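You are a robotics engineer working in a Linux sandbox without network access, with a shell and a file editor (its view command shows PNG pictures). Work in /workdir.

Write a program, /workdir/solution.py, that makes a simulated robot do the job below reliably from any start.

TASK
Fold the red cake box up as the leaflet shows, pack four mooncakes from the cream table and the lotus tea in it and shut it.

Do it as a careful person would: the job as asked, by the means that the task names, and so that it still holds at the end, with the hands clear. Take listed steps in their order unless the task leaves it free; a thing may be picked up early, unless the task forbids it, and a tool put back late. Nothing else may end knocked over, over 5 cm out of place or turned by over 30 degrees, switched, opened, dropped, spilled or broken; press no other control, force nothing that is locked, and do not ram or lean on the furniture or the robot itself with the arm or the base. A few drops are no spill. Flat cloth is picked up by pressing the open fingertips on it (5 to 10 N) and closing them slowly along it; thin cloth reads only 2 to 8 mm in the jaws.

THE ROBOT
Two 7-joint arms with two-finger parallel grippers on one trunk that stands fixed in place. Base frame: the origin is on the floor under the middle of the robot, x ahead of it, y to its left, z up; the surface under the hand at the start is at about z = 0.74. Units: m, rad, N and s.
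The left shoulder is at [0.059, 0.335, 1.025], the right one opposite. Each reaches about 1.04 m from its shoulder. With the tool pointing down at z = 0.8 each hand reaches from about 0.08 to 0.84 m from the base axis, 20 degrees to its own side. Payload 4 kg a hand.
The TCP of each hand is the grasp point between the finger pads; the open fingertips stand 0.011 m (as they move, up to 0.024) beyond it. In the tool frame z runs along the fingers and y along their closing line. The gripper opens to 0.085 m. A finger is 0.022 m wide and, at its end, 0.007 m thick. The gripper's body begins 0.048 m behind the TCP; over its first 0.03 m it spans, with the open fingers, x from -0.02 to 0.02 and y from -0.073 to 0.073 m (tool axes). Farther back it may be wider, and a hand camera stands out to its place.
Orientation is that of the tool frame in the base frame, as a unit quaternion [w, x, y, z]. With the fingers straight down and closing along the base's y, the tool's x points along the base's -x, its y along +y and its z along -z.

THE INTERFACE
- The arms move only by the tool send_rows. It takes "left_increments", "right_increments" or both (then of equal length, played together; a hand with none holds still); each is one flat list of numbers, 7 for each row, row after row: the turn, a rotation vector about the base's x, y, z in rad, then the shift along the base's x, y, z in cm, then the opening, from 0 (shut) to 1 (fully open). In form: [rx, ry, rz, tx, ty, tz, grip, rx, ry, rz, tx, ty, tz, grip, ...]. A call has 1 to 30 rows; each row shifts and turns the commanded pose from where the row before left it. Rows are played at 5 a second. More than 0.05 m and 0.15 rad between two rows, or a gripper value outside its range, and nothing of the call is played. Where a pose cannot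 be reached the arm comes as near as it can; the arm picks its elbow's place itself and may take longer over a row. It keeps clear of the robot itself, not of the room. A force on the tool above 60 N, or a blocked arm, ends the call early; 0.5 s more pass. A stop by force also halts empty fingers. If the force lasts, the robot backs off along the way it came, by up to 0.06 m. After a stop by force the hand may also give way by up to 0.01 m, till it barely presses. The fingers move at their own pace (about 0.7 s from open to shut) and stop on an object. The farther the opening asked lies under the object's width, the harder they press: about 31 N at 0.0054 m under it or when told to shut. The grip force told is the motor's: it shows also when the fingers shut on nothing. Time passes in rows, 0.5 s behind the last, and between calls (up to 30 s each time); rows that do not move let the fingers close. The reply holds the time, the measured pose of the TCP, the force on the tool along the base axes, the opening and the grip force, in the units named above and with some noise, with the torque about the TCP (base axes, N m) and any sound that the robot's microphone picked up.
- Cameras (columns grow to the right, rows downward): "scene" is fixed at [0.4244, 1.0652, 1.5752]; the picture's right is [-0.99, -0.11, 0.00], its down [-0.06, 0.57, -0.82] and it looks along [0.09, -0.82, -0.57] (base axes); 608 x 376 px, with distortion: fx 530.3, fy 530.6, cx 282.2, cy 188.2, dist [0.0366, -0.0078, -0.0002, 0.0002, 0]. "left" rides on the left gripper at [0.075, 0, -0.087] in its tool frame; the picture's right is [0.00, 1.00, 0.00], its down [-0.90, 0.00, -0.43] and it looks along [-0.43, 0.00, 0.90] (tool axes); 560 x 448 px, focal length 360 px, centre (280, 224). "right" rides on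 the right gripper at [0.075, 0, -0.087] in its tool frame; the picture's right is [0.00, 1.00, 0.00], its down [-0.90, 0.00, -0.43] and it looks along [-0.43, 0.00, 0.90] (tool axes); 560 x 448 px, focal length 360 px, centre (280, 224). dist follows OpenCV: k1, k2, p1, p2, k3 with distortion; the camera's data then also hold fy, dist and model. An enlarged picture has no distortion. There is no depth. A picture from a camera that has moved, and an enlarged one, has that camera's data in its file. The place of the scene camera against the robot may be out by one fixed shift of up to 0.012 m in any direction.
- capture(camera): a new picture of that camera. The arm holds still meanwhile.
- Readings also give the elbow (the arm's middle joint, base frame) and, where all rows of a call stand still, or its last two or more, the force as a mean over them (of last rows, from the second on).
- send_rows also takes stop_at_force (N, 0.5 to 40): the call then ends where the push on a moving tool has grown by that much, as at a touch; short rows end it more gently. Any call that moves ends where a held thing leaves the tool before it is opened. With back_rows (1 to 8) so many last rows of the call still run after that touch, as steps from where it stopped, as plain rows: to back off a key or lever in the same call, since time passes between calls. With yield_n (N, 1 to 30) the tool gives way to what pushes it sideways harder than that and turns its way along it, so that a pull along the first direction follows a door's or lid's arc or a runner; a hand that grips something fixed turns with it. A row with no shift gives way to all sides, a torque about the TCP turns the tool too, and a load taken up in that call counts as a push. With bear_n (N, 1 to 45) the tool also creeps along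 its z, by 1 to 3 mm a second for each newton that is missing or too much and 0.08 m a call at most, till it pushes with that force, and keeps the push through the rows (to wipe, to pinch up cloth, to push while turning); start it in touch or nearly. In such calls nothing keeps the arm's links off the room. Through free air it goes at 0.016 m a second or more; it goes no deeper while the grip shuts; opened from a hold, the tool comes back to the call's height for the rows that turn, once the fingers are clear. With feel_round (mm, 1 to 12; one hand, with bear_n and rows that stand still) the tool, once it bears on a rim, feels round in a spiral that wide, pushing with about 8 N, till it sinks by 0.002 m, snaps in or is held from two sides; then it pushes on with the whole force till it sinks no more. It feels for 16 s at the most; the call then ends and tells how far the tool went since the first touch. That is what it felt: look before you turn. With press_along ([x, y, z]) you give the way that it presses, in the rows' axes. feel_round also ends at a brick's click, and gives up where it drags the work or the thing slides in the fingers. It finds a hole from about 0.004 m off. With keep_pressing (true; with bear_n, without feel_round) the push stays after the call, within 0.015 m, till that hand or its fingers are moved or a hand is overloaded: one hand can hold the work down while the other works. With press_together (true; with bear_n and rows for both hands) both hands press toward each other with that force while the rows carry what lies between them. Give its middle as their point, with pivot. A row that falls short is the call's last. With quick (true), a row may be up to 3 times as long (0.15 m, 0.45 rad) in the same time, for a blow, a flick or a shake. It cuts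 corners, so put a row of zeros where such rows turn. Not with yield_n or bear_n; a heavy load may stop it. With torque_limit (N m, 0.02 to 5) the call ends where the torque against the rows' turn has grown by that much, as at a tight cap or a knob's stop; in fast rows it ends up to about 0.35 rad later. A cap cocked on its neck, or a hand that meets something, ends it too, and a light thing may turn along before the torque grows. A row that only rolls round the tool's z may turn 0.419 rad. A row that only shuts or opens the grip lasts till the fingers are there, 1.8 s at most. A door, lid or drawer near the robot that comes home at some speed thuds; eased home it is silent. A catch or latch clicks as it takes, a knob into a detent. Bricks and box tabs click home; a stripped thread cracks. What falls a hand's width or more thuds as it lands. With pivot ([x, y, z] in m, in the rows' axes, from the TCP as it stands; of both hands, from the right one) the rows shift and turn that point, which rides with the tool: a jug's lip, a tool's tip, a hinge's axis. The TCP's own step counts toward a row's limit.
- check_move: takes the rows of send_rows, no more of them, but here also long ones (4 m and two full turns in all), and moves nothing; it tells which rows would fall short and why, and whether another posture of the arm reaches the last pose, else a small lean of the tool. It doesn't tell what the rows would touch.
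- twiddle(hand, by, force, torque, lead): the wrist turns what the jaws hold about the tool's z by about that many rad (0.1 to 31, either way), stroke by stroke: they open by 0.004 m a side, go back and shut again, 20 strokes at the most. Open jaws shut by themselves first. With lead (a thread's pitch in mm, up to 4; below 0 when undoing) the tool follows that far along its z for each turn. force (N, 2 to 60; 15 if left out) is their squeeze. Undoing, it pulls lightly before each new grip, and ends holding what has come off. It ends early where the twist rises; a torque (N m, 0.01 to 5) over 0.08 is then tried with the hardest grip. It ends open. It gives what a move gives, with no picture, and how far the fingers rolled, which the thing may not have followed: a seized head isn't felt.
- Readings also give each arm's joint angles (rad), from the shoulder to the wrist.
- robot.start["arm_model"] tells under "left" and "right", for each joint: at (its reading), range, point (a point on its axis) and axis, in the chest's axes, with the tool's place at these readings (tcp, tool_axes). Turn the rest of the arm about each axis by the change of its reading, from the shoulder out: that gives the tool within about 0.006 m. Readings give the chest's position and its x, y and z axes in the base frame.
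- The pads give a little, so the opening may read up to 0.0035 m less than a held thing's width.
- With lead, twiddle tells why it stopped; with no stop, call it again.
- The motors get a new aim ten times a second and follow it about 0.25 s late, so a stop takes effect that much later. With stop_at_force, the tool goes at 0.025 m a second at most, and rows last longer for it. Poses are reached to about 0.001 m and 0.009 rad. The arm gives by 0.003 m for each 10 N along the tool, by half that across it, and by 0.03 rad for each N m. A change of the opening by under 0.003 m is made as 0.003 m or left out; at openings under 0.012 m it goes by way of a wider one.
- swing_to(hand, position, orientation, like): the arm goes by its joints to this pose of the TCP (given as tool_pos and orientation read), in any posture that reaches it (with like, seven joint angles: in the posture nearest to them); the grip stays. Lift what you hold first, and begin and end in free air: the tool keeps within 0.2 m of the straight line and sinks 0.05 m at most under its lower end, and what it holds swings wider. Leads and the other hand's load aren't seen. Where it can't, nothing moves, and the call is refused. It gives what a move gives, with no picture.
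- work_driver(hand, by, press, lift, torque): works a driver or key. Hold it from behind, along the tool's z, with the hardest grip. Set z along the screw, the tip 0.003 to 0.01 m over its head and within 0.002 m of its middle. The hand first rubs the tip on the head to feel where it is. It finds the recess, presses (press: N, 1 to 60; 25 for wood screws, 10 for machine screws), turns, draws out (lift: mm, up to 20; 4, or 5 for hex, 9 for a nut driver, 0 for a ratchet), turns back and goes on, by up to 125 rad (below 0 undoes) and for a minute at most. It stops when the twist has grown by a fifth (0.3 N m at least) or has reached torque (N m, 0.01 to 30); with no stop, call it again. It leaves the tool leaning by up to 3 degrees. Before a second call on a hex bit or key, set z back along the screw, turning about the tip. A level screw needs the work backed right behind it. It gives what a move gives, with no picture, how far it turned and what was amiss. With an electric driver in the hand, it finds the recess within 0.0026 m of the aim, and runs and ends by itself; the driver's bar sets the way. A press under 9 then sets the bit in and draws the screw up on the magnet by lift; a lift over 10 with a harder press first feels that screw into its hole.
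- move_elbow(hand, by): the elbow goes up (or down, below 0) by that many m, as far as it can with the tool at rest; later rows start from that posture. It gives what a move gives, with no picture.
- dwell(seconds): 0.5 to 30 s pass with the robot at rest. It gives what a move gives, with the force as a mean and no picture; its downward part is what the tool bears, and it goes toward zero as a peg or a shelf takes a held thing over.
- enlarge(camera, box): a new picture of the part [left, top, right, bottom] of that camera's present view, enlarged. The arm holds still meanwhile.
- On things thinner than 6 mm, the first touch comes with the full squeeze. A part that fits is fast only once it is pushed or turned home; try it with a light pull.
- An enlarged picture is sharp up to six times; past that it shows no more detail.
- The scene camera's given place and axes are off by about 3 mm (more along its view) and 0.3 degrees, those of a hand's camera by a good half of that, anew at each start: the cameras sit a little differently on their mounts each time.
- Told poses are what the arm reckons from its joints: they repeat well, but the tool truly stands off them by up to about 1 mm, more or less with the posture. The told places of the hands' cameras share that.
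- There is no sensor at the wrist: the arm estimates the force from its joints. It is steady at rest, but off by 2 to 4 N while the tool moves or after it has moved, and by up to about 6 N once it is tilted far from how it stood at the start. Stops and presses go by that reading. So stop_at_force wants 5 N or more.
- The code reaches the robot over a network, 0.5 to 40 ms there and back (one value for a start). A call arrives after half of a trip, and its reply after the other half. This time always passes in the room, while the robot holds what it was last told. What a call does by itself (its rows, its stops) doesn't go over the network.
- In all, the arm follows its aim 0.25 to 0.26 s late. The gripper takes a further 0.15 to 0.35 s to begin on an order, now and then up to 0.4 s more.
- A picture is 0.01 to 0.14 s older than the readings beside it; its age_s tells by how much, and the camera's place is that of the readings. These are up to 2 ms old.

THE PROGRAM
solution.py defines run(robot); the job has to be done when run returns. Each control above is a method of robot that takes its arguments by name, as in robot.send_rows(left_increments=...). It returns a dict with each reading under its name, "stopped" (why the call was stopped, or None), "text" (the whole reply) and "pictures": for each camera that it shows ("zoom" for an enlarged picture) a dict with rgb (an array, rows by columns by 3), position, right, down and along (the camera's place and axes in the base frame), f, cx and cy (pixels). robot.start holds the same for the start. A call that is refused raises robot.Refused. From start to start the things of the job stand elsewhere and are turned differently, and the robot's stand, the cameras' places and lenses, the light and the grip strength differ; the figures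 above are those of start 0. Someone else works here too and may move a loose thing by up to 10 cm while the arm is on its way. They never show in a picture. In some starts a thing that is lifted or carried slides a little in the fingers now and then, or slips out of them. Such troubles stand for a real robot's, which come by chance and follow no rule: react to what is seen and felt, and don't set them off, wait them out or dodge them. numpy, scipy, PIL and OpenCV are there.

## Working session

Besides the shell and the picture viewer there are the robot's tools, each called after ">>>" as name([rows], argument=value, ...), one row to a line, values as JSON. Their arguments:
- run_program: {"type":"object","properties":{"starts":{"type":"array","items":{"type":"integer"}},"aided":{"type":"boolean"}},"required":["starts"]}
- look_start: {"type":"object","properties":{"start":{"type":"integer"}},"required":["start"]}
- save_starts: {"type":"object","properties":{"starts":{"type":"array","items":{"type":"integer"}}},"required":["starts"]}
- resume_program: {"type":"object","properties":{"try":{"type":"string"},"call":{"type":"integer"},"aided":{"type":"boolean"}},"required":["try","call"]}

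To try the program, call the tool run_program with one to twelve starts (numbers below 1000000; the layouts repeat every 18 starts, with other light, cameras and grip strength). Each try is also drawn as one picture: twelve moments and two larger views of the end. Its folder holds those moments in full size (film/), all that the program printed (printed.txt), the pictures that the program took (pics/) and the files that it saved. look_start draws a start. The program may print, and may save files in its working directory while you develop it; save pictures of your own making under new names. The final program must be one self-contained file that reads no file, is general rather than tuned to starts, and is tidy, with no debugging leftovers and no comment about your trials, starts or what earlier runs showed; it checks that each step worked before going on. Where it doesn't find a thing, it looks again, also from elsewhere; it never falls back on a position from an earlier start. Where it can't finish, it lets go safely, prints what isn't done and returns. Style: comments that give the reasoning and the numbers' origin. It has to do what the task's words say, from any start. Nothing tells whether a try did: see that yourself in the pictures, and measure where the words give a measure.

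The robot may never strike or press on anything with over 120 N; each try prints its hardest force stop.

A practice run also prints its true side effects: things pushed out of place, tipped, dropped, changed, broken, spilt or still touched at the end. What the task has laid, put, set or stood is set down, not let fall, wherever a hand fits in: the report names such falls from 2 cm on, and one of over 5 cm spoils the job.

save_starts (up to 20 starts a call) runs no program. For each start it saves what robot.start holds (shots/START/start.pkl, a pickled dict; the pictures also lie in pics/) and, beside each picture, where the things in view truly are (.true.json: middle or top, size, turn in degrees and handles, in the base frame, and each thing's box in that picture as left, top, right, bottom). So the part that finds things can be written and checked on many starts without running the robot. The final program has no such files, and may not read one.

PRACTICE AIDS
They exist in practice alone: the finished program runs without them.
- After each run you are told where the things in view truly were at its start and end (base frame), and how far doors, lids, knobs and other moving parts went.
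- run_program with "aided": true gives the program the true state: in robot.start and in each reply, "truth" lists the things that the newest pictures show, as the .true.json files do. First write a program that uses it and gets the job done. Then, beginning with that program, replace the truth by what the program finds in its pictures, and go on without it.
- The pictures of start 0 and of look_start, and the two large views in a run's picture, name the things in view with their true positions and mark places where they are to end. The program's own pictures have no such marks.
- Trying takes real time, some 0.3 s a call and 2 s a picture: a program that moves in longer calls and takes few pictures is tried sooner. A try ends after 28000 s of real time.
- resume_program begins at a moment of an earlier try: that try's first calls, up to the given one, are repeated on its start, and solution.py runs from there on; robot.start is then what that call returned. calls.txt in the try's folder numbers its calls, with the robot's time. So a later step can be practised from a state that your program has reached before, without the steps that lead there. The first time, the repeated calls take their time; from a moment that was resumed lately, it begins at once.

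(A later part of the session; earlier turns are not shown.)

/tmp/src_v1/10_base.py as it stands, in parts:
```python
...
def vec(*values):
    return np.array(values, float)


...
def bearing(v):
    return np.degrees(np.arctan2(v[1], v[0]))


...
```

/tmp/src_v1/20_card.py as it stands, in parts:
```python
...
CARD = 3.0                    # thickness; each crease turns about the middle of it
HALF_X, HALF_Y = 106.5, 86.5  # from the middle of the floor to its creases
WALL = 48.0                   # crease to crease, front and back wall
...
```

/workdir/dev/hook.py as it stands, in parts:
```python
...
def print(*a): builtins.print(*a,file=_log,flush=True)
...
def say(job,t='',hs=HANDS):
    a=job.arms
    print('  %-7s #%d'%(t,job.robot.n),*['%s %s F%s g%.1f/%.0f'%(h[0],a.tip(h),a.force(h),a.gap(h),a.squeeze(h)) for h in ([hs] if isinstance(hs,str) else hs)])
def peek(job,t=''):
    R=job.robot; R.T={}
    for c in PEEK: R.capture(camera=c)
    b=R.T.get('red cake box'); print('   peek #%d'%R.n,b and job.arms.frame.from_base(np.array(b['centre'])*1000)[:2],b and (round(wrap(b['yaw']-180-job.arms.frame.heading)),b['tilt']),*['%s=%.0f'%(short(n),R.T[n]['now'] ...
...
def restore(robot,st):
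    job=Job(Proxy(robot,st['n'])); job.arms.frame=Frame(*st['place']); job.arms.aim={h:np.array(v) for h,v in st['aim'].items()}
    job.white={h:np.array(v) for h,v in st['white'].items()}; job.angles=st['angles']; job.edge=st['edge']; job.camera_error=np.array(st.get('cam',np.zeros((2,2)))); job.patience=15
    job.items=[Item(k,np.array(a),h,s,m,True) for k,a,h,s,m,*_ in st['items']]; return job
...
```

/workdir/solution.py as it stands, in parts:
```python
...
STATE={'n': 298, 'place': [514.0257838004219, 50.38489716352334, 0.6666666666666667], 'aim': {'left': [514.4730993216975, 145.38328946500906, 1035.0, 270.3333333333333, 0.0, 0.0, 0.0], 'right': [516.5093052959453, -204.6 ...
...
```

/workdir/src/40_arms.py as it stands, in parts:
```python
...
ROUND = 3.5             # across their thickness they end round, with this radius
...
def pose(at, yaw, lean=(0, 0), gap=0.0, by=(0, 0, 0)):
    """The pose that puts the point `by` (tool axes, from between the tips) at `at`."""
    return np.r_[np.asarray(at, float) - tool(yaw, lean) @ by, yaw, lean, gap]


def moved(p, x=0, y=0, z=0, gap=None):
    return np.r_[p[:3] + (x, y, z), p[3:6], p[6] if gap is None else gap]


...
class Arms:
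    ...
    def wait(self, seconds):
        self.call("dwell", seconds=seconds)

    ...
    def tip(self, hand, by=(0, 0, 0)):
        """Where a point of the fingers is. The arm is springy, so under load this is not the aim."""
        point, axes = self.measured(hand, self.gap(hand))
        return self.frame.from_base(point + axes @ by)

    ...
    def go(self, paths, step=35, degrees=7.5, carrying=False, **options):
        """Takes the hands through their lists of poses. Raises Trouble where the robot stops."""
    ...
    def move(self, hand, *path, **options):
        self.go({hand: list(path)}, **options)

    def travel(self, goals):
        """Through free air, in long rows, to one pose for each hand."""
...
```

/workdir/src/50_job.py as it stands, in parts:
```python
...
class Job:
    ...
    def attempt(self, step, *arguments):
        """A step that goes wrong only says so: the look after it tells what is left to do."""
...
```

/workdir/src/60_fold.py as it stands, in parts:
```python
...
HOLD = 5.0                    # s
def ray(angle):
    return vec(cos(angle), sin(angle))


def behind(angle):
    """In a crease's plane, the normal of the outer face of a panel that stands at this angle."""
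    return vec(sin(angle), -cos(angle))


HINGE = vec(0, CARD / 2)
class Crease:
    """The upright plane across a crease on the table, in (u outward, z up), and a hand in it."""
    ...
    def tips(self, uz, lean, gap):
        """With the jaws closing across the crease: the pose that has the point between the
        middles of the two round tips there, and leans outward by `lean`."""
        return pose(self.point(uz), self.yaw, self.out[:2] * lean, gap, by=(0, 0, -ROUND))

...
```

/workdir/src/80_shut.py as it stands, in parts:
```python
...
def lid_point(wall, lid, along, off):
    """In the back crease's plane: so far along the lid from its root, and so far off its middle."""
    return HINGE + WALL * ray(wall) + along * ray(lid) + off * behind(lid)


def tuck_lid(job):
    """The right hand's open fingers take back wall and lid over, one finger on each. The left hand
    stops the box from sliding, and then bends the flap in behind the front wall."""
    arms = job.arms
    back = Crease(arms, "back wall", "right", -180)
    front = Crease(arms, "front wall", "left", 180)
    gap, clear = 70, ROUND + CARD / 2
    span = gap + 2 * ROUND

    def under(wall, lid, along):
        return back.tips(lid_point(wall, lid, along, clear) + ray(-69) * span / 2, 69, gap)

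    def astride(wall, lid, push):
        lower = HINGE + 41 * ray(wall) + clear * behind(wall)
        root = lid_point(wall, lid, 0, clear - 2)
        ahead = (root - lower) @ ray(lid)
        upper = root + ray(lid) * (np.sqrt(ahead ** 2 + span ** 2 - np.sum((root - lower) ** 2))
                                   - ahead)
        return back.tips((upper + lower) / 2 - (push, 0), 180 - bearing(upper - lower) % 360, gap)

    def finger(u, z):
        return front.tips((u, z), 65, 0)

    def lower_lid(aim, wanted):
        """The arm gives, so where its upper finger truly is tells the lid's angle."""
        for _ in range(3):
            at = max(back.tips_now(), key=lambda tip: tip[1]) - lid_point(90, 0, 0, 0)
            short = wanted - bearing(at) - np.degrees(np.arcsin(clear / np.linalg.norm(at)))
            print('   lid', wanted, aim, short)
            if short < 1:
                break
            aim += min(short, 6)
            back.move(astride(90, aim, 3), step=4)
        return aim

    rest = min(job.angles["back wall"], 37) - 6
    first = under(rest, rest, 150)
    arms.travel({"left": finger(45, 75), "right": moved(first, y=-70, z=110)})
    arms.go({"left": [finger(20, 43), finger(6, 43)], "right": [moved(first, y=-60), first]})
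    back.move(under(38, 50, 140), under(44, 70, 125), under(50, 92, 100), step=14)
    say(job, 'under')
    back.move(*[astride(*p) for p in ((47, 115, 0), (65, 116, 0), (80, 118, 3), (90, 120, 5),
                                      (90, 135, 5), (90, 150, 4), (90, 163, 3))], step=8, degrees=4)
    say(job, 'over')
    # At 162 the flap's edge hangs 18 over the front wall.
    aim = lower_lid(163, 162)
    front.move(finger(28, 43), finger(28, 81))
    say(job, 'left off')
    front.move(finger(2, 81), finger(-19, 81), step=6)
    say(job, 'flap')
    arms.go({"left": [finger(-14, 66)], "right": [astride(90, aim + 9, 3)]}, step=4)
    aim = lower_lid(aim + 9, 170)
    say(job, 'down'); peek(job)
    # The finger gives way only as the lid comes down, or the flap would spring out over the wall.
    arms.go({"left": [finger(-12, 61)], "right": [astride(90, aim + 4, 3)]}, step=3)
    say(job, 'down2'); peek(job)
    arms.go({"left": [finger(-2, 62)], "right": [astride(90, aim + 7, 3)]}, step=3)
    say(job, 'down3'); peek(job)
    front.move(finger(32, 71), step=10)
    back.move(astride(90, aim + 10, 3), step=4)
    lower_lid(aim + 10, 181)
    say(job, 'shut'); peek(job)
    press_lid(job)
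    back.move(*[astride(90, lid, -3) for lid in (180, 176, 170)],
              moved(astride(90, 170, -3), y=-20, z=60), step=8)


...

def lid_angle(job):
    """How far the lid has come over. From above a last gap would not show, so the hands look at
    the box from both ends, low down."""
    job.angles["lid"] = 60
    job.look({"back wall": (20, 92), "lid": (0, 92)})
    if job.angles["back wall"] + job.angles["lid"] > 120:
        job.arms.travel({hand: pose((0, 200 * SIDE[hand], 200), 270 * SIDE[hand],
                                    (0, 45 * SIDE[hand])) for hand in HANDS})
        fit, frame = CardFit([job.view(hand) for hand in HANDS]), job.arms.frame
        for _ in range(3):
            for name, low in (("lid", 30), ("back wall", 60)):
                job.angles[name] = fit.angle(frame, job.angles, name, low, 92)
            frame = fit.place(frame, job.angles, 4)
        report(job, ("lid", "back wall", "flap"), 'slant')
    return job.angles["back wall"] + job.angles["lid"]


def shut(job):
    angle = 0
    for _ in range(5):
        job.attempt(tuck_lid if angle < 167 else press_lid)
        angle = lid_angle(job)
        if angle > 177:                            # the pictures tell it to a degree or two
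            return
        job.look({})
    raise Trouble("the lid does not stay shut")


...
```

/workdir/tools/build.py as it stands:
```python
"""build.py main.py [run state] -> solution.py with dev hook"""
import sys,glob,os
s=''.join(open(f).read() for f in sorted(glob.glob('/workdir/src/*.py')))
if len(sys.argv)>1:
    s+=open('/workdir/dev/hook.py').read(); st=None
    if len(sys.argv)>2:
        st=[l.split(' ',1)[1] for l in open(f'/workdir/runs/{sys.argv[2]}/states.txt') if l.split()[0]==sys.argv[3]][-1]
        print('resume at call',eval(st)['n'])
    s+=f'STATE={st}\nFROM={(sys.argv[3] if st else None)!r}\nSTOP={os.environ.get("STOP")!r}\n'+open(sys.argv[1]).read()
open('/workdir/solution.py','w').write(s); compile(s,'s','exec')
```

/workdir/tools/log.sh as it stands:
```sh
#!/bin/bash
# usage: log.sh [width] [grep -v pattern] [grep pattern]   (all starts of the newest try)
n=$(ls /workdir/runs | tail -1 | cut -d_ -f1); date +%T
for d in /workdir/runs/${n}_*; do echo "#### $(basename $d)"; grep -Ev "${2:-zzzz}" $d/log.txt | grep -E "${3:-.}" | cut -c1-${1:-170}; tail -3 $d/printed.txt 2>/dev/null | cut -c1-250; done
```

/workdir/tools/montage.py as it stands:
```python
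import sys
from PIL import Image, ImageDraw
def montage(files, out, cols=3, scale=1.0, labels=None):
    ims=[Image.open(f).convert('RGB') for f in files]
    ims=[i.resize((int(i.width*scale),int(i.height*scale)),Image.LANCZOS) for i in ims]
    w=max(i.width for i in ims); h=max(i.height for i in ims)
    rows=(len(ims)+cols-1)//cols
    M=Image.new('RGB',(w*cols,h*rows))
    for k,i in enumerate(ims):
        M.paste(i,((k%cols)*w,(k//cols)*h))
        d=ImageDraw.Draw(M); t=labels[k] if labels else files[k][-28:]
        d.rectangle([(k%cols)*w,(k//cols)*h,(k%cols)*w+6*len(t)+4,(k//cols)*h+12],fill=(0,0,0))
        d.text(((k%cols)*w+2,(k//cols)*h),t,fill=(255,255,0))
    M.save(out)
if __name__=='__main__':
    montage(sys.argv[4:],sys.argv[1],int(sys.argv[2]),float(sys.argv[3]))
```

```bash
cd /workdir/runs/071_start12/pics; python3 /workdir/tools/montage.py /workdir/view/a.png 3 0.9 351_right.png 359_right.png 370_right.png 352_left.png 360_left.png 371_left.png
```

```text
(no output)
```

View /workdir/view/a.png

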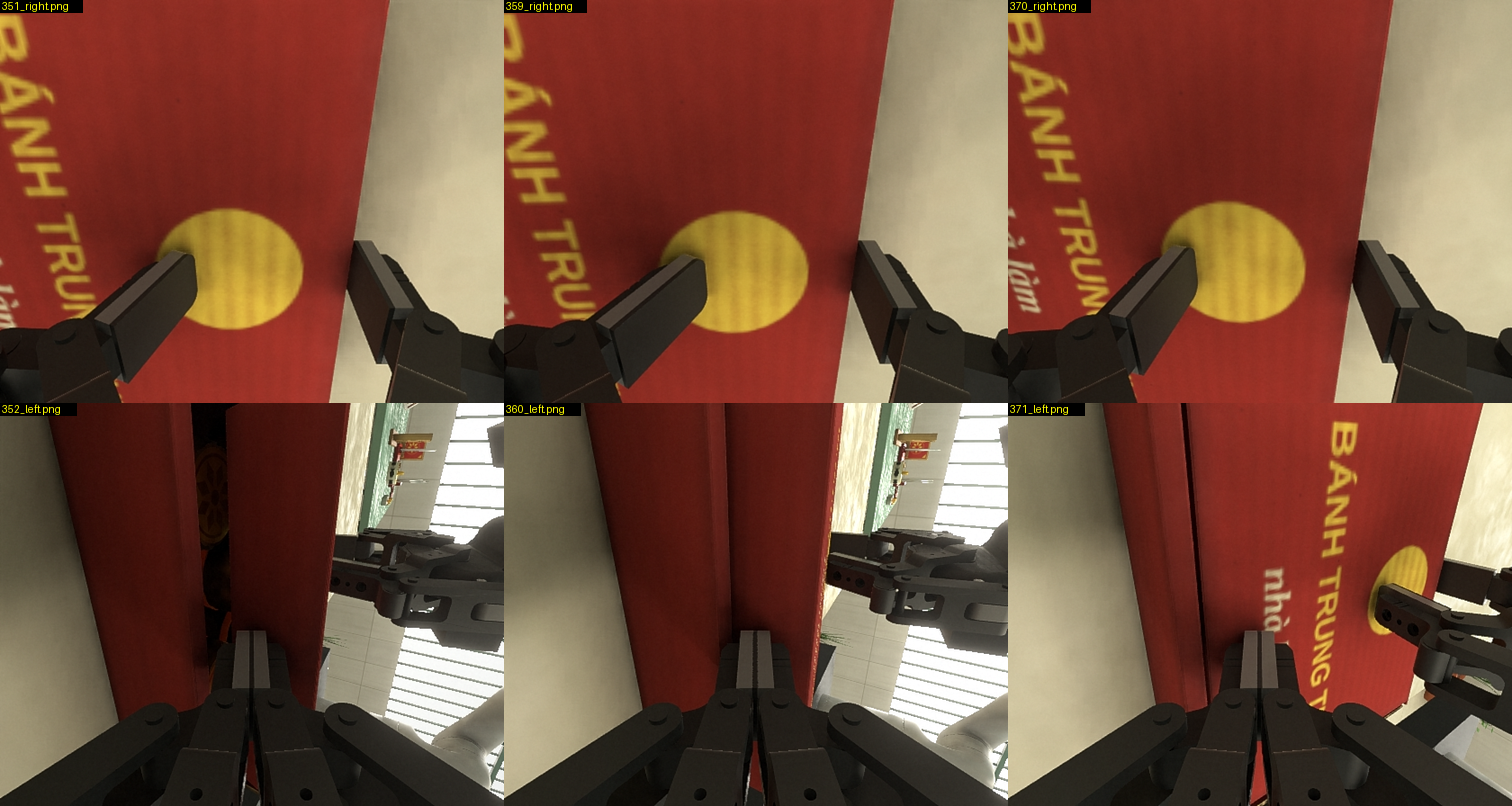

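```bash
cd /workdir; cp -r src dev/src_070; python3 - <<'EOF'
s=open('src/80_shut.py').read()
a=s.index('def tuck_lid'); b=s.index('def lid_angle')
new='''def tuck_lid(job):
    """The right hand's open fingers take back wall and lid over, one finger on each. The left hand
    stops the box from sliding, and then guides the flap in behind the front wall."""
    arms = job.arms
    back = Crease(arms, "back wall", "right", -180)
    front = Crease(arms, "front wall", "left", 180)
    gap, clear = 70, ROUND + CARD / 2
    span = gap + 2 * ROUND

    def under(wall, lid, along):
        return back.tips(lid_point(wall, lid, along, clear) + ray(-69) * span / 2, 69, gap)

    def astride(wall, lid, push):
        lower = HINGE + 41 * ray(wall) + clear * behind(wall)
        root = lid_point(wall, lid, 0, clear - 2)
        ahead = (root - lower) @ ray(lid)
        upper = root + ray(lid) * (np.sqrt(ahead ** 2 + span ** 2 - np.sum((root - lower) ** 2))
                                   - ahead)
        return back.tips((upper + lower) / 2 - (push, 0), 180 - bearing(upper - lower) % 360, gap)

    def guide(u, z, lean):
        """The left jaws, 38 open, by their lower tip. That one is for the flap, the other for the
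        lid: a right finger pressed end on curls, so it can't be trusted to bring the lid down."""
        return front.tips(vec(u, z) + ray(180 - lean) * (38 / 2 + ROUND), lean, 38)

    rest = min(job.angles["back wall"], 37) - 6
    first = under(rest, rest, 150)
    arms.travel({"left": front.tips((45, 75), 65, 0), "right": moved(first, y=-70, z=110)})
    arms.go({"left": [front.tips((u, 43), 65, 0) for u in (20, 6)],
             "right": [moved(first, y=-60), first]})
    back.move(under(38, 50, 140), under(44, 70, 125), under(50, 92, 100), step=14)
    say(job, 'under')
    back.move(*[astride(*p) for p in ((47, 115, 0), (65, 116, 0), (80, 118, 3), (90, 120, 5),
                                      (90, 135, 5), (90, 150, 4), (90, 163, 3))], step=8, degrees=4)
    say(job, 'over')
    # The lid now stands between 157 and 165, its crease 92 to 113 high. The jaws pass over and
    # under that, and the lower one pushes the flap till it hangs straight down.
    front.move(front.tips((50, 50), 65, 0), guide(50, 80, 70), guide(28, 80, 70), step=15)
    say(job, 'left off'); peek(job)
    front.move(guide(2, 80, 70), guide(-12, 80, 70), step=6)
    say(job, 'flap'); peek(job)
    front.move(guide(-12, 77, 23), degrees=5)
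    say(job, 'rolled'); peek(job)
    # The flap's edge passes the wall's top at 166. At 171 it is 15 inside, and the finger is down
    # on that top.
    arms.go({"left": [guide(-11, 66, 23)], "right": [astride(90, 168, 3)]}, step=3)
    say(job, 'down'); peek(job)
    arms.go({"left": [guide(-9, 57, 23)], "right": [astride(90, 175, 3)]}, step=3)
    say(job, 'down2'); peek(job)
    front.move(guide(13, 60, 23), step=6)
    say(job, 'out'); peek(job)
    arms.go({"left": [guide(12, 24, 38)], "right": [astride(90, 182, 3)]}, step=5)
    say(job, 'shut'); peek(job)
    arms.wait(HOLD)
    front.move(guide(16, 65, 38), step=10)
    back.move(*[astride(90, lid, -3) for lid in (180, 176, 170)],
              moved(astride(90, 170, -3), y=-20, z=60), step=8)


def press_lid(job):
    """Once the flap is in, a fingertip on the lid's front edge brings it flush with the walls."""
    spot = pose((0, HALF_Y - 24, WALL + CARD), 180, (0, 35), by=(0, -ROUND, 0))
    job.arms.travel({"left": moved(spot, y=15, z=50)})
    job.arms.move("left", moved(spot, z=35), moved(spot, z=-2), step=6, stop_at_force=15)
    say(job, 'pressed'); peek(job)
    job.arms.wait(HOLD)
    job.arms.move("left", moved(spot, z=30), step=8)


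'''
s=s[:a]+new+s[b:]
s=s.replace("tuck_lid if angle < 167 else","tuck_lid if angle < 171 else")
open('src/80_shut.py','w').write(s)
EOF
cat > dev/t1.py <<'EOF'
PEEK=['left','scene']
def run(robot):
    job=restore(robot,STATE)
    job.attempt(tuck_lid); print(lid_angle(job))
EOF
python3 tools/build.py dev/t1.py 070_start12 packed
```

```text
resume at call 298
```

>>> resume_program(try="070_start12", call=298, aided=true)

```text
start 12: the program ran to its end; ended at 588 s after 35 calls; force stops 0; side effects: none; picture: runs/072_start12/film.png
truly, at the start (base frame, m): red cake box middle [0.616, 0.074, 0.741], turned -169.0 degrees; mooncake middle [0.595, -0.334, 0.753], turned -174.0 degrees; red cake box inside top [0.616, 0.073, 0.743], turned -169.0 degrees; mooncake middle [0.479, 0.355, 0.753], turned -94.0 degrees; mooncake middle [0.483, -0.37, 0.753], turned -13.0 degrees; mooncake middle [0.397, 0.365, 0.753], turned -112.0 degrees; lotus tea middle [0.682, -0.356, 0.754], turned 97.0 degrees; red cake box right front ear middle [0.467, 0.161, 0.741], turned to -0.0 degrees (shut 90.0, open 0.0); red cake box inner wall middle [0.585, 0.237, 0.741], turned to -0.0 degrees (shut 90.0, open 0.0); red cake box wall top middle [0.59, 0.21, 0.741], turned to -0.0 degrees (shut 90.0, open 0.0); red cake box front wall middle [0.595, 0.183, 0.741], turned to -0.0 degrees (shut 90.0, open 0.0); red cake box right side middle [0.488, 0.05, 0.741], turned to 0.0 degrees (shut 90.0, open 0.0); red cake box right lid wing middle [0.538, -0.163, 0.741], turned to 0.0 degrees (shut 90.0, open 0.0); red cake box left front ear middle [0.723, 0.209, 0.741], turned to -0.0 degrees (shut 90.0, open 0.0); red cake box right back ear middle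 [0.508, -0.058, 0.741], turned to 0.0 degrees (shut 90.0, open 0.0); red cake box lid middle [0.656, -0.138, 0.741], turned to 0.0 degrees (shut 90.0, open 0.0)
truly, at the end (base frame, m): red cake box middle [0.515, 0.056, 0.741], turned -179.0 degrees; red cake box wall top middle [0.514, 0.139, 0.79], turned to 83.1 degrees (shut 90.0, open 0.0); red cake box front wall middle [0.514, 0.143, 0.766], turned to 89.4 degrees (shut 90.0, open 0.0); red cake box inner wall middle [0.514, 0.136, 0.767], turned to 96.0 degrees (shut 90.0, open 0.0); red cake box back wall middle [0.517, -0.031, 0.766], turned to 88.5 degrees (shut 90.0, open 0.0); red cake box lid middle [0.515, 0.05, 0.787], turned to 92.9 degrees (shut 90.0, open 0.0); red cake box right lid wing middle [0.413, 0.051, 0.769], turned to 90.4 degrees (shut 90.0, open 0.0); red cake box left side middle [0.622, 0.057, 0.766], turned to 89.4 degrees (shut 90.0, open 0.0); red cake box right side middle [0.409, 0.054, 0.766], turned to 89.4 degrees (shut 90.0, open 0.0); box leaflet middle [0.892, -0.034, 0.873], turned -81.0 degrees
truly, parts that move: red cake box right front ear turns from 90 (shut) to 0 (open) degrees: -0 at the start, -0 to -0 on the way, -0 at the end; red cake box inner wall turns from 90 (shut) to 0 (open) degrees: -0 at the start, -0 to 96 on the way, 96 at the end; red cake box wall top turns from 90 (shut) to 0 (open) degrees: -0 at the start, -0 to 83.2 on the way, 83.1 at the end; red cake box front wall turns from 90 (shut) to 0 (open) degrees: -0 at the start, -0 to 90.5 on the way, 89.4 at the end; red cake box right side turns from 90 (shut) to 0 (open) degrees: 0 at the start, 0 to 89.4 on the way, 89.4 at the end; red cake box right lid wing turns from 90 (shut) to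 0 (open) degrees: 0 at the start, 0 to 90.4 on the way, 90.4 at the end; red cake box left front ear turns from 90 (shut) to 0 (open) degrees: -0 at the start, -0 to -0 on the way, -0 at the end; red cake box right back ear turns from 90 (shut) to 0 (open) degrees: 0 at the start, 0 to 91.6 on the way, 89.5 at the end
```

```bash
cd /workdir; bash tools/log.sh 150
```

```text
13:08:38
#### 072_start12
  under   #301 l [-0.9 90.1 41.7] F[1.6 3.6 0.4] g0.0/21 r [   2.  -129.1  101.2] F[-0.2 -0.1 -0.8] g69.9/0
  over    #302 l [ 0.  92.  41.8] F[1.2 6.3 0.5] g0.0/21 r [  1.7 -51.8  55.4] F[-0.6 -2.4  3.3] g72.0/1
  left off #303 l [ -0.8 104.  100.3] F[ 0.2  3.5 -1.7] g38.4/0 r [  2.  -51.6  55.1] F[ 1.6 -2.   2. ] g71.6/0
   peek #305 [1.1 6.6] (0, 0) fw=89 wt=83 iw=96 bw=91 l=70 f=68 fw=94 fbe=91 nbe=92
  flap    #306 l [ -0.2  65.5 101.2] F[ 1.9  6.1 -0.7] g38.8/1 r [  2.  -51.8  55.7] F[ 1.  -2.7  3.5] g72.0/1
   peek #308 [1.1 6.6] (0, 0) fw=89 wt=83 iw=96 bw=86 l=74 f=105 fw=94 fbe=89 nbe=91
  rolled  #309 l [-0.3 54.4 83.2] F[0.8 4.3 0.2] g38.8/2 r [  1.9 -51.9  55.1] F[ 0.7 -3.3  0.8] g71.6/0
   peek #311 [1.1 6.6] (0, 0) fw=89 wt=83 iw=96 bw=86 l=76 f=105 fs=89 fw=94 fbe=89 ns=89 nw=90 nbe=89
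  down    #312 l [-0.3 55.9 73.6] F[0.7 5.6 2.3] g39.5/2 r [  2.2 -51.4  53.1] F[-0.2 -5.9  2.3] g71.6/1
   peek #314 [1.  5.6] (0, 0) fw=89 wt=83 iw=96 bw=86 l=80 f=104 fs=89 fw=93 fbe=89 ns=89 nw=90 nbe=89
  down2   #315 l [ 0.  57.9 63.6] F[-0.   5.4  1.6] g39.5/2 r [  1.9 -50.4  50.7] F[-0.2 -4.1  3.5] g72.8/3
   peek #317 [1.  5.6] (0, 0) fw=89 wt=83 iw=96 bw=86 l=84 f=103 fs=89 fw=93 fbe=89 ns=89 nw=90 nbe=89
  out     #318 l [-0.7 77.8 66.2] F[0.3 0.3 1.3] g38.4/0 r [  1.9 -50.2  50.5] F[-0.9 -2.8  2.6] g72.0/2
   peek #320 [1.  5.6] (0, 0) fw=89 wt=83 iw=96 bw=87 l=84 f=92 fs=89 fw=93 fbe=89 ns=89 nw=90 nbe=89
   !! #321 t=571.1 ['stopped in row 4 (right hand): the held thing left the tool; the commanded pose is now the measured one']
  shut    #322 l [ 0.5 78.4 35.8] F[0.4 1.3 1.6] g38.4/0 r [  0.2 -50.3  44.3] F[0.1 0.6 4. ] g70.9/0
   peek #324 [1.  5.6] (0, 0) fw=89 wt=83 iw=96 bw=89 l=92 f=88 fs=89 fw=93 fbe=90 ns=89 nw=90 nbe=90
look #330 t=585 p16 [515.   51.4  -0.1] err[ 0.  -4.6 -1.1] (wt 83) bw=94/88 l=90/93 (f 87) (nw 90) (nbe 90)
slant #333 t=588 p18 [515.   51.4  -0.1] err[ 0.  -4.6 -1.1] (wt 83) (iw 96) bw=92/88 l=90/93 f=69/87 (nw 90) (nbe 90)
181.5
```

```bash
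cd /workdir; ls runs/062_start8; for d in runs/06[0-9]_* runs/05[5-9]_*; do [ -f $d/log.txt ] && grep -H "seat" $d/log.txt | tail -1 | cut -c1-190; done | head -12; grep -H -A3 "seat22" runs/070_start{1,2,3,12,16,5,14}/log.txt | grep -E "seat|slack|heard" | cut -c1-190
```

```text
calls.txt
film
film.png
log.txt
looks.txt
pics
printed.txt
solution.py
states.txt
truth.txt
runs/062_start1/log.txt:  seat33  #128 l [46.  83.   9.4] F[0.8 2.2 2.3] g9.1/38 r [-69.6  83.8  53.4] F[ 0.8  0.  29.7] g0.0/30
runs/062_start10/log.txt:  seat22  #124 l [46.2 84.7 12.6] F[ 0.5 -0.6  8. ] g9.2/41 r [-69.7  85.7  52.2] F[-2.7 -0.9 19.7] g0.0/33
runs/062_start11/log.txt:  seat22  #135 l [45.4 84.2 12.2] F[ 1.6 -0.   6.9] g9.6/21 r [-69.8  86.2  52.4] F[-1.6 -2.7 21.4] g0.0/17
runs/062_start12/log.txt:  seat22  #124 l [46.3 83.6 11.9] F[-0.7  2.5  5.4] g9.1/26 r [-69.9  84.7  53.1] F[-0.8 -2.1 22.2] g0.0/19
runs/062_start16/log.txt:  seat33  #129 l [46.4 85.3  8. ] F[4.8 1.5 0.2] g9.2/45 r [-68.1  84.5  53.2] F[-3.3  1.1 31.3] g0.0/36
runs/062_start2/log.txt:  seat22  #120 l [47.6 84.3 13.7] F[0.2 0.2 7.3] g9.2/30 r [-69.3  84.6  53.9] F[-3.4 -3.4 21.2] g0.0/24
runs/062_start3/log.txt:  seat22  #126 l [46.4 82.1 12.4] F[0.9 1.2 4.8] g9.3/28 r [-70.1  83.3  52.6] F[-0.9 -3.4 19.3] g0.0/22
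runs/062_start4/log.txt:  seat22  #123 l [48.8 83.2 13.4] F[-0.3  1.7  7.6] g9.1/34 r [-71.4  84.1  52.7] F[-3.3 -0.3 19.4] g0.0/18
runs/062_start5/log.txt:  seat22  #145 l [46.5 84.7 13.5] F[ 0.9 -0.1  3.3] g9.2/26 r [-70.9  84.8  53.6] F[-2.5 -0.8 22.2] g0.0/28
runs/062_start6/log.txt:  seat33  #153 l [46.3 83.8 10. ] F[ 2.3  2.7 -3.5] g9.3/27 r [-69.2  85.6  53.6] F[-3.  -2.6 32.9] g0.0/21
runs/062_start8/log.txt:  seat33  #134 l [45.  84.5  8.9] F[ 0.7  1.1 -1.9] g9.4/26 r [-71.9  85.3  52.5] F[-1.1 -4.  29.2] g0.0/22
runs/062_start9/log.txt:  seat22  #124 l [48.  84.2 11.5] F[ 1.6 -0.9  5.1] g9.2/26 r [-69.2  83.9  53.3] F[-4.7 -1.2 20.1] g0.0/20
runs/070_start1/log.txt:  seat22  #120 l [45.9 82.  11.7] F[-0.5  1.3  4.5] g9.1/38 r [-59.7  84.   55.6] F[-0.1 -1.4 22. ] g0.0/31
runs/070_start1/log.txt-  slack   #121 l [45.7 82.7  9.7] F[0.6 1.4 0.9] g9.1/38 r [-59.5  83.8  55. ] F[-0.5 -1.  21.2] g0.0/30
runs/070_start1/log.txt-  seat33  #125 l [45.9 83.   9.6] F[2.  4.  0.8] g9.1/38 r [-58.6  82.8  55.3] F[ 0.2 -2.1 32. ] g0.0/28
runs/070_start1/log.txt-   !! #126 t=241.4 ['heard: click, click']
runs/070_start2/log.txt:  seat22  #124 l [45.  82.4 11.6] F[ 0.8 -0.9  4.8] g9.2/30 r [-59.6  84.2  54.2] F[-1.   0.1 20.5] g0.0/24
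runs/070_start2/log.txt-   !! #125 t=234.4 ['heard: click, click']
runs/070_start2/log.txt-  slack   #125 l [44.  82.3  9.2] F[ 0.8 -2.2  0.3] g9.2/30 r [-59.6  84.   53.9] F[-1.2  0.7 20.9] g0.0/24
runs/070_start3/log.txt:  seat22  #146 l [44.8 82.1 10.3] F[-1.3  0.4  4. ] g9.3/28 r [-59.2  83.6  54.6] F[ 1.2 -1.8 21.4] g0.0/22
runs/070_start3/log.txt-  slack   #147 l [43.9 82.2  7.9] F[2.4 1.3 1.5] g9.3/28 r [-59.1  83.5  54.4] F[ 1.4 -2.1 20.8] g0.0/23
runs/070_start3/log.txt-  seat33  #151 l [44.5 82.7  7.9] F[2.8 2.6 0.9] g9.3/28 r [-59.3  84.5  54.2] F[ 1.3 -2.4 31. ] g0.0/22
runs/070_start3/log.txt-   !! #152 t=282.7 ['heard: click, click']
runs/070_start12/log.txt:  seat22  #125 l [46.1 84.3 12.6] F[-0.3  2.6  5.1] g9.1/23 r [-59.4  82.7  53.8] F[-2.2 -5.3 22. ] g0.0/17
runs/070_start12/log.txt-   !! #126 t=234.6 ['heard: click, click']
runs/070_start12/log.txt-  slack   #126 l [44.6 84.9  9.8] F[0.1 3.4 0.8] g9.7/26 r [-59.3  82.8  52.7] F[-2.6 -5.1 22.5] g0.0/17
runs/070_start16/log.txt:  seat22  #124 l [46.7 83.4 14.3] F[ 1.1 -1.3  6.7] g9.2/21 r [-61.2  83.4  54.1] F[-3.1 -1.4 23.8] g0.0/36
runs/070_start16/log.txt-   !! #125 t=239.7 ['heard: click, click']
runs/070_start16/log.txt-  slack   #125 l [45.5 84.6  8.7] F[ 1.2 -2.   0.7] g9.2/45 r [-61.3  83.6  53.2] F[-3.7 -0.8 21.6] g0.0/35
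runs/070_start5/log.txt:  seat22  #131 l [48.3 84.5 12.4] F[3.4 0.9 4.5] g9.2/35 r [-59.5  85.9  55.1] F[-2.6 -3.6 21.7] g0.0/28
runs/070_start5/log.txt-   !! #132 t=246.2 ['heard: click, click']
runs/070_start5/log.txt-  slack   #132 l [45.6 84.7  7.7] F[-0.4  1.2 -2.7] g9.2/36 r [-59.2  86.1  53.9] F[-1.8 -3.  20.3] g0.0/26
runs/070_start14/log.txt:  seat22  #125 l [47.3 83.5 13.9] F[ 1.2 -1.1  6.6] g9.1/17 r [-60.8  84.8  55.4] F[-2.8 -2.2 23.2] g0.0/22
runs/070_start14/log.txt-  slack   #126 l [45.2 84.6  9.5] F[-0.7  0.2  0.5] g9.1/27 r [-60.9  85.   54.7] F[-2.5 -1.4 22.2] g0.0/22
runs/070_start14/log.txt-  seat33  #130 l [45.7 84.2  9.5] F[ 2.6  1.7 -0.7] g9.1/27 r [-60.7  83.4  55.3] F[-2.5 -1.  31.4] g0.0/22
runs/070_start14/log.txt-   !! #131 t=255.0 ['heard: click, click']
```

```bash
cd /workdir; grep -E "Trouble|== |!!" runs/070_start5/log.txt | cut -c1-200; echo; grep -E "Trouble|== |!!" runs/070_start14/log.txt | cut -c1-200
```

```text
== laid #23 t=26 real 59
== sides #70 t=115 real 264
== ears #88 t=156 real 354
   !! #132 t=246.2 ['heard: click, click']
== front #139 t=258 real 603
== bears #158 t=300 real 708
== flaps #289 t=542 real 1302
== back #302 t=574 real 1375
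   !! #341 t=631.1 ['stopped in row 1 (left hand): the held thing left the tool; the commanded pose is now the measured one']
Trouble in fetch: stopped in row 1 (left hand): the held thing left the tool; the commanded pose is now the measured one
   !! #397 t=701.4 ['stopped in row 7 (left hand): the held thing left the tool; the commanded pose is now the measured one']
== packed #404 t=713 real 1615
   !! #417 t=734.3 ['stopped in row 4 (right hand): the held thing left the tool; the commanded pose is now the measured one']
== shut #432 t=756 real 1738

== laid #24 t=41 real 72
== sides #68 t=123 real 258
== ears #85 t=165 real 350
   !! #131 t=255.0 ['heard: click, click']
== front #136 t=264 real 585
== bears #155 t=306 real 677
== flaps #239 t=464 real 1029
== back #252 t=495 real 1100
   !! #291 t=547.7 ['stopped in row 2 (left hand): the held thing left the tool; the commanded pose is now the measured one']
Trouble in fetch: stopped in row 2 (left hand): the held thing left the tool; the commanded pose is now the measured one
Trouble in fetch: the tea is not where it was seen
== packed #375 t=650 real 1366
   !! #389 t=673.2 ['stopped in row 1 (right hand): the held thing left the tool; the commanded pose is now the measured one']
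== shut #403 t=694 real 1483
```

```bash
cd /workdir; sed -n '/== bears/,/== flaps/p' runs/070_start5/log.txt | cut -c1-150 | grep -v "first\|bite" ; sed -n '/== back/,/== packed/p' runs/070_start5/log.txt | cut -c1-190|head -32; echo ---14;  sed -n '/== back/,/== packed/p' runs/070_start14/log.txt | cut -c1-190 | sed -n 10,60p; grep -n -B3 -A3 "top = fingertip" runs/062_start8/solution.py
```

```text
== bears #158 t=300 real 708
   over 160 aim 164 is 159.1 [-27.5  12.1] [0.1 0.2 5.3] [603.2  63.2   1.1]
look #181 t=345 p22 [601.5  62.5   1.1] err[0.5 0.5 0.1] (wt 83) (iw 96) nw=91/92 (nfe 90)
   over 160 aim 164 is 159.0 [-27.8  12.3] [ 0.3 -0.5  4.7] [599.4  61.3   1.1]
look #200 t=386 p24 [601.9  61.3   0.6] err[-0.1  0.3  0.6] (wt 83) (iw 96) fw=92/92 (nfe 90)
   over 116 aim 120 is 118.8 [-12.7  26.2] [1.4 0.2 1.4] [602.   59.7   0.6]
look #221 t=424 p26 [603.   60.    0.5] err[-0.  -1.   0.5] (wt 83) (iw 96) f=8/0 (nfe 90)
   over 116 aim 120 is 118.0 [-12.   25.8] [-0.3 -0.8  1.2] [603.2  60.1   0.5]
look #243 t=463 p28 [602.9  61.4   0.5] err[-0.1 -0.6  0.5] (wt 83) (iw 96) f=-6/0 (nfe 90)
   off [('right', array([2.2, 0.2, 1.8]))]
   over 116 aim 120 is 117.7 [-11.5  25.1] [ 0.1 -0.2  0.8] [603.   61.2   0.5]
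look #266 t=504 p30 [604.5  61.7   0.2] err[ 0.5 -1.3  0.2] (wt 83) (iw 96) f=10/0 (nfe 90)
   over 116 aim 120 is 110.9 [-8.2 25.7] [-0.3 -4.4  4.5] [604.6  62.3   0.2]
   over 116 aim 126 is 118.4 [-11.6  24.6] [-1.8 -4.3  4.4] [604.6  62.3   0.2]
look #289 t=542 p32 [604.8  64.3   0.2] err[-0.2  0.3  0.2] (wt 83) (iw 96) f=68/68 (nfe 90)
== flaps #289 t=542 real 1302
== back #302 t=574 real 1375
   item 120 cake [ -93.6 -422. ] 39 (52, 52, 27) 0.94 yaw -183 pitch 0 err[2.7 0.8]
   item 35 cake [ -94.3 -422.2] 1 (52, 52, 27) 0.94 yaw -183 pitch 0 err[2.  0.6]
   grip 45.8 47.6 4.8
  carried #312 r [-57.9 -30.2  74.8] F[ 0.6 -0.2  1. ] g47.6/4
  down    #313 r [-58.4 -29.8  12.9] F[ 1.8 -0.3  0.7] g47.6/4
look #317 t=597 p38 [606.1  64.1  -0.1] err[ 1.1 -0.9 -0.1] (wt 83) (iw 96) bw=39/? (nfe 90)
   items c[-33. 316.]err[0.3 1. ] c[ 96. 252.]err[1.8 2.5] c[  50. -415.]err[ 110.7 -386.4] c[-60. -28.]err[0.7 0.9] t[ 143. -327.]err[ 1.4 -0.6] 0
   item 120 cake [  52.8 -414.7] 22 (52, 52, 27) 0.95 yaw -181 pitch 0 err[2.3 0.3]
   item 35 cake [  52.6 -414.1] 4 (52, 52, 27) 1.05 yaw -181 pitch 0 err[2.1 0.9]
   grip 45.8 47.2 3.7
  carried #327 r [-1.3 -4.6 74.1] F[ 1.8 -0.7  0.9] g47.2/5
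  down    #328 r [-0.6 -4.7 12.7] F[0.  0.  1.6] g47.2/5
look #332 t=619 p42 [606.6  64.6  -0.2] err[ 1.6 -0.4 -0.2] (wt 83) (iw 96) bw=39/? (nfe 90)
   items c[-34. 315.]err[0.3 1. ] c[ 96. 251.]err[1.8 2.5] c[-60. -28.]err[1.2 1.3] c[-2. -3.]err[0.7 1.1] t[ 143. -327.]err[ 1.5 -0.1] 0
   item 120 cake [ 93.  251.1] 2 (52, 52, 27) 0.90 yaw 178 pitch 0 err[-0.6  2.4]
   item 35 cake [ 92.  250.7] 4 (52, 52, 27) 0.96 yaw 178 pitch 0 err[-1.6  2. ]
   grip 45.8 44.4 28.0
   !! #341 t=631.1 ['stopped in row 1 (left hand): the held thing left the tool; the commanded pose is now the measured one']
  broke   #341 l [ 91.8 249.5  28. ] F[ 2.   1.2 -2.7] g48.8/0
Trouble in fetch: stopped in row 1 (left hand): the held thing left the tool; the commanded pose is now the measured one
look #345 t=635 p46 [605.6  64.6   0.2] err[ 0.6 -0.4  0.2] (wt 83) (iw 96) bw=39/? (nfe 90)
   items c[-32. 315.]err[0.1 0.3] c[-59. -29.]err[1.2 0.8] c[-1. -4.]err[1.  0.6] t[ 142. -328.]err[ 1.4 -0.4] 0
   item 120 cake [-31.7 315.2] 45 (52, 52, 27) 0.91 yaw 185 pitch 0 err[-0.1  0.6]
   item 35 cake [-33.  315.8] 46 (52, 52, 27) 0.85 yaw 185 pitch 0 err[-1.4  1.2]
   grip 45.8 47.2 4.3
  carried #354 l [-54.   38.3  74.1] F[ 0.9  1.2 -2.4] g47.2/5
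  down    #355 l [-54.2  38.8  13.2] F[-0.9  1.2 -1.9] g47.2/4
look #359 t=655 p50 [605.3  64.8   0.1] err[ 0.3 -0.2  0.1] (wt 83) (iw 96) bw=39/? (nfe 90)
   items c[-60. -28.]err[0.7 1.8] c[-1. -3.]err[0.6 2.2] c[-52.  41.]err[2.  2.1] t[ 142. -328.]err[1.2 0.2] 0
   item 120 tea [ 141.8 -327.1] 105 (50, 40, 28) 1.00 yaw -165 pitch 0 err[0.6 0.9] 0
   item 36 tea [ 141.8 -327.5] 105 (50, 40, 28) 0.95 yaw -165 pitch 0 err[0.6 0.5] 0
---14
   item 120 cake [ 185.2 -184.6] 4 (52, 52, 27) 0.95 yaw -162 pitch 3 err[0.1 1. ]
   item 35 cake [ 184.7 -185. ] 29 (52, 52, 27) 0.92 yaw -162 pitch 3 err[-0.3  0.5]
   grip 45.8 47.1 4.0
  carried #277 r [ 0.6 -6.  73.9] F[-0.9  0.   1.4] g47.1/4
  down    #278 r [ 0.7 -5.7 12.5] F[-0.7  0.8  1. ] g47.1/4
look #282 t=537 p38 [512.6  66.2   0.1] err[ 2.6 -0.8  0.1] (wt 81) (iw 98) bw=38/?
   items c[ 66. 379.]err[1.  1.4] c[-56. 389.]err[1.8 1.9] t[ 302. -311.]err[1.7 0.7] 1 c[ 0. -7.]err[ 0.7 -0.8] c[-57. -32.]err[ 0.1 -3. ]
   item 120 cake [ 65.4 376.4] 6 (52, 52, 27) 0.94 yaw 192 pitch 0 err[ 0.5 -1.3]
   item 35 cake [ 64.9 376.2] 30 (52, 52, 27) 1.05 yaw 192 pitch 0 err[-0.1 -1.5]
   grip 45.8 44.5 21.1
   !! #291 t=547.7 ['stopped in row 2 (left hand): the held thing left the tool; the commanded pose is now the measured one']
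  broke   #291 l [ 65.9 375.9  38.7] F[-0.6 -0.6  0.6] g45.6/0
Trouble in fetch: stopped in row 2 (left hand): the held thing left the tool; the commanded pose is now the measured one
look #295 t=551 p42 [511.1  66.2   0.3] err[ 1.1 -0.8  0.3] (wt 81) (iw 98) bw=38/?
   items t[ 302. -312.]err[1.7 0.7] 1 c[-56. 385.]err[-0.7 -2.1] c[ 1. -7.]err[ 0.5 -0.4] c[-55. -30.]err[ 0.5 -1.5]
   item 120 cake [-54.6 385.6] 27 (52, 52, 27) 0.93 yaw 196 pitch 0 err[ 0.3 -1.6]
   item 35 cake [-55.3 385.4] -4 (52, 52, 27) 1.04 yaw 196 pitch 0 err[-0.5 -1.8]
   grip 45.8 47.5 3.3
  carried #304 l [-54.4  38.2  74.4] F[-0.3 -1.5  0. ] g47.5/3
  down    #305 l [-54.5  38.8  13.6] F[-0.1 -1.4  0.4] g47.5/4
look #309 t=571 p46 [511.8  66.2   0.3] err[ 1.8 -0.8  0.3] (wt 81) (iw 98) bw=38/?
   items t[ 301. -312.]err[1.7 0.7] 1 c[-55. -30.]err[ 0.6 -1.1] c[ 1. -6.]err[0.7 0.3] c[-53.  40.]err[ 1.6 -0.2]
   item 120 tea [ 298.7 -312.5] 86 (50, 40, 28) 1.00 yaw -184 pitch 12 err[-0.7  0.4] 1
   item 36 tea [ 298.1 -312.4] 86 (50, 40, 28) 1.00 yaw -184 pitch 12 err[-1.2  0.6] 1
   grip 47.8 50.2 18.0
  carried #318 r [ 61.4 -33.   77.4] F[-3.3  1.2  0.8] g50.2/18
  down    #319 r [ 60.8 -32.5  15.2] F[-2.8 -0.3  2.9] g50.2/18
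look #323 t=592 p50 [511.3  66.4   0.2] err[ 1.3 -0.6  0.2] (wt 81) (iw 98) bw=38/?
   items c[-55. -32.]err[ 1.  -2.5] c[ 2. -7.]err[ 1.  -0.8] c[-53.  40.]err[ 0.8 -0. ] t[ 66. -44.]err[  3.7 -10.8] 0
   item 120 tea [ 60.9 -33.3] 90 (50, 40, 28) 1.00 yaw -180 pitch 0 err[-1.6 -0.6] 0
   item 210 tea [ 62.1 -34.1] 90 (50, 40, 28) 0.99 yaw -180 pitch 0 err[-0.4 -1.4] -1
   item 210 tea [ 62.7 -33.9] 90 (50, 40, 28) 0.99 yaw -180 pitch 0 err[-0.8 -0.2] -1
   item 210 tea [ 62.6 -33.7] 90 (50, 40, 28) 0.99 yaw -180 pitch 0 err[-0.9 -0. ] -1
Trouble in fetch: the tea is not where it was seen
look #344 t=610 p60 [512.3  65.4   0.2] err[ 0.3 -0.6 -0.8] (wt 81) (iw 98) bw=38/?
   items c[ 1. -6.]err[-0.3 -0.9] c[-55. -31.]err[ 0.6 -1.8] c[-54.  40.]err[ 0.4 -0.9] t[ 65. -39.]err[ 3.  -6.2] 1
look #359 t=628 p70 [513.1  65.4   0.5] err[ 1.1 -0.6 -0.5] (wt 81) (iw 98)
   items c[ 70. 378.]err[1.6 1.6] c[-55. -30.]err[ 0.9 -0.6] c[ 1. -6.]err[ 0.  -0.7] c[-53.  40.]err[ 1.3 -1.2] t[ 65. -40.]err[ 3.1 -6.6] 0
   item 120 cake [ 67.2 374.6] 15 (52, 52, 27) 0.90 yaw 191 pitch 0 err[-1.  -1.4]
   item 35 cake [ 67.1 375.5] 32 (52, 52, 27) 1.01 yaw 191 pitch 0 err[-1.1 -0.5]
   grip 45.8 46.4 0.2
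   grip 44.8 45.6 2.8
  carried #369 l [52.6 38.9 75.2] F[-1.6 -0.8 -1.3] g45.6/2
  down    #370 l [53.  39.2 14.1] F[-1.5  0.3  0. ] g45.6/2
   off [('left', array([-1.5,  1.8,  1.5]))]
look #375 t=650 p74 [511.1  65.4   0.8] err[-0.9 -0.6 -0.2] (wt 81) (iw 98) bw=38/?
   items c[ 3. -6.]err[-0.3 -0.6] c[-53. -30.]err[ 1.7 -1. ] c[56. 40.]err[ 0.8 -0.9] c[-51.  41.]err[ 1.4 -0.3] t[ 67. -39.]err[ 3.4 -6. ] 1
== packed #375 t=650 real 1366
1126-    job.pinned = None
1127-    arms.move("right", arms.eased("right"), moved(arms.eased("right"), z=20),
1128-              pose((-70, -30, 85), -270, (-30, -20)))
1129:    top = fingertip((-70, arms.tip("left")[1], WALL + CARD + 2), -270, (-30, -5))
1130-    arms.move("right", moved(top, z=30))
1131-    for newtons in (22, 33, 44):
1132-        arms.press("right", top, newtons)
```

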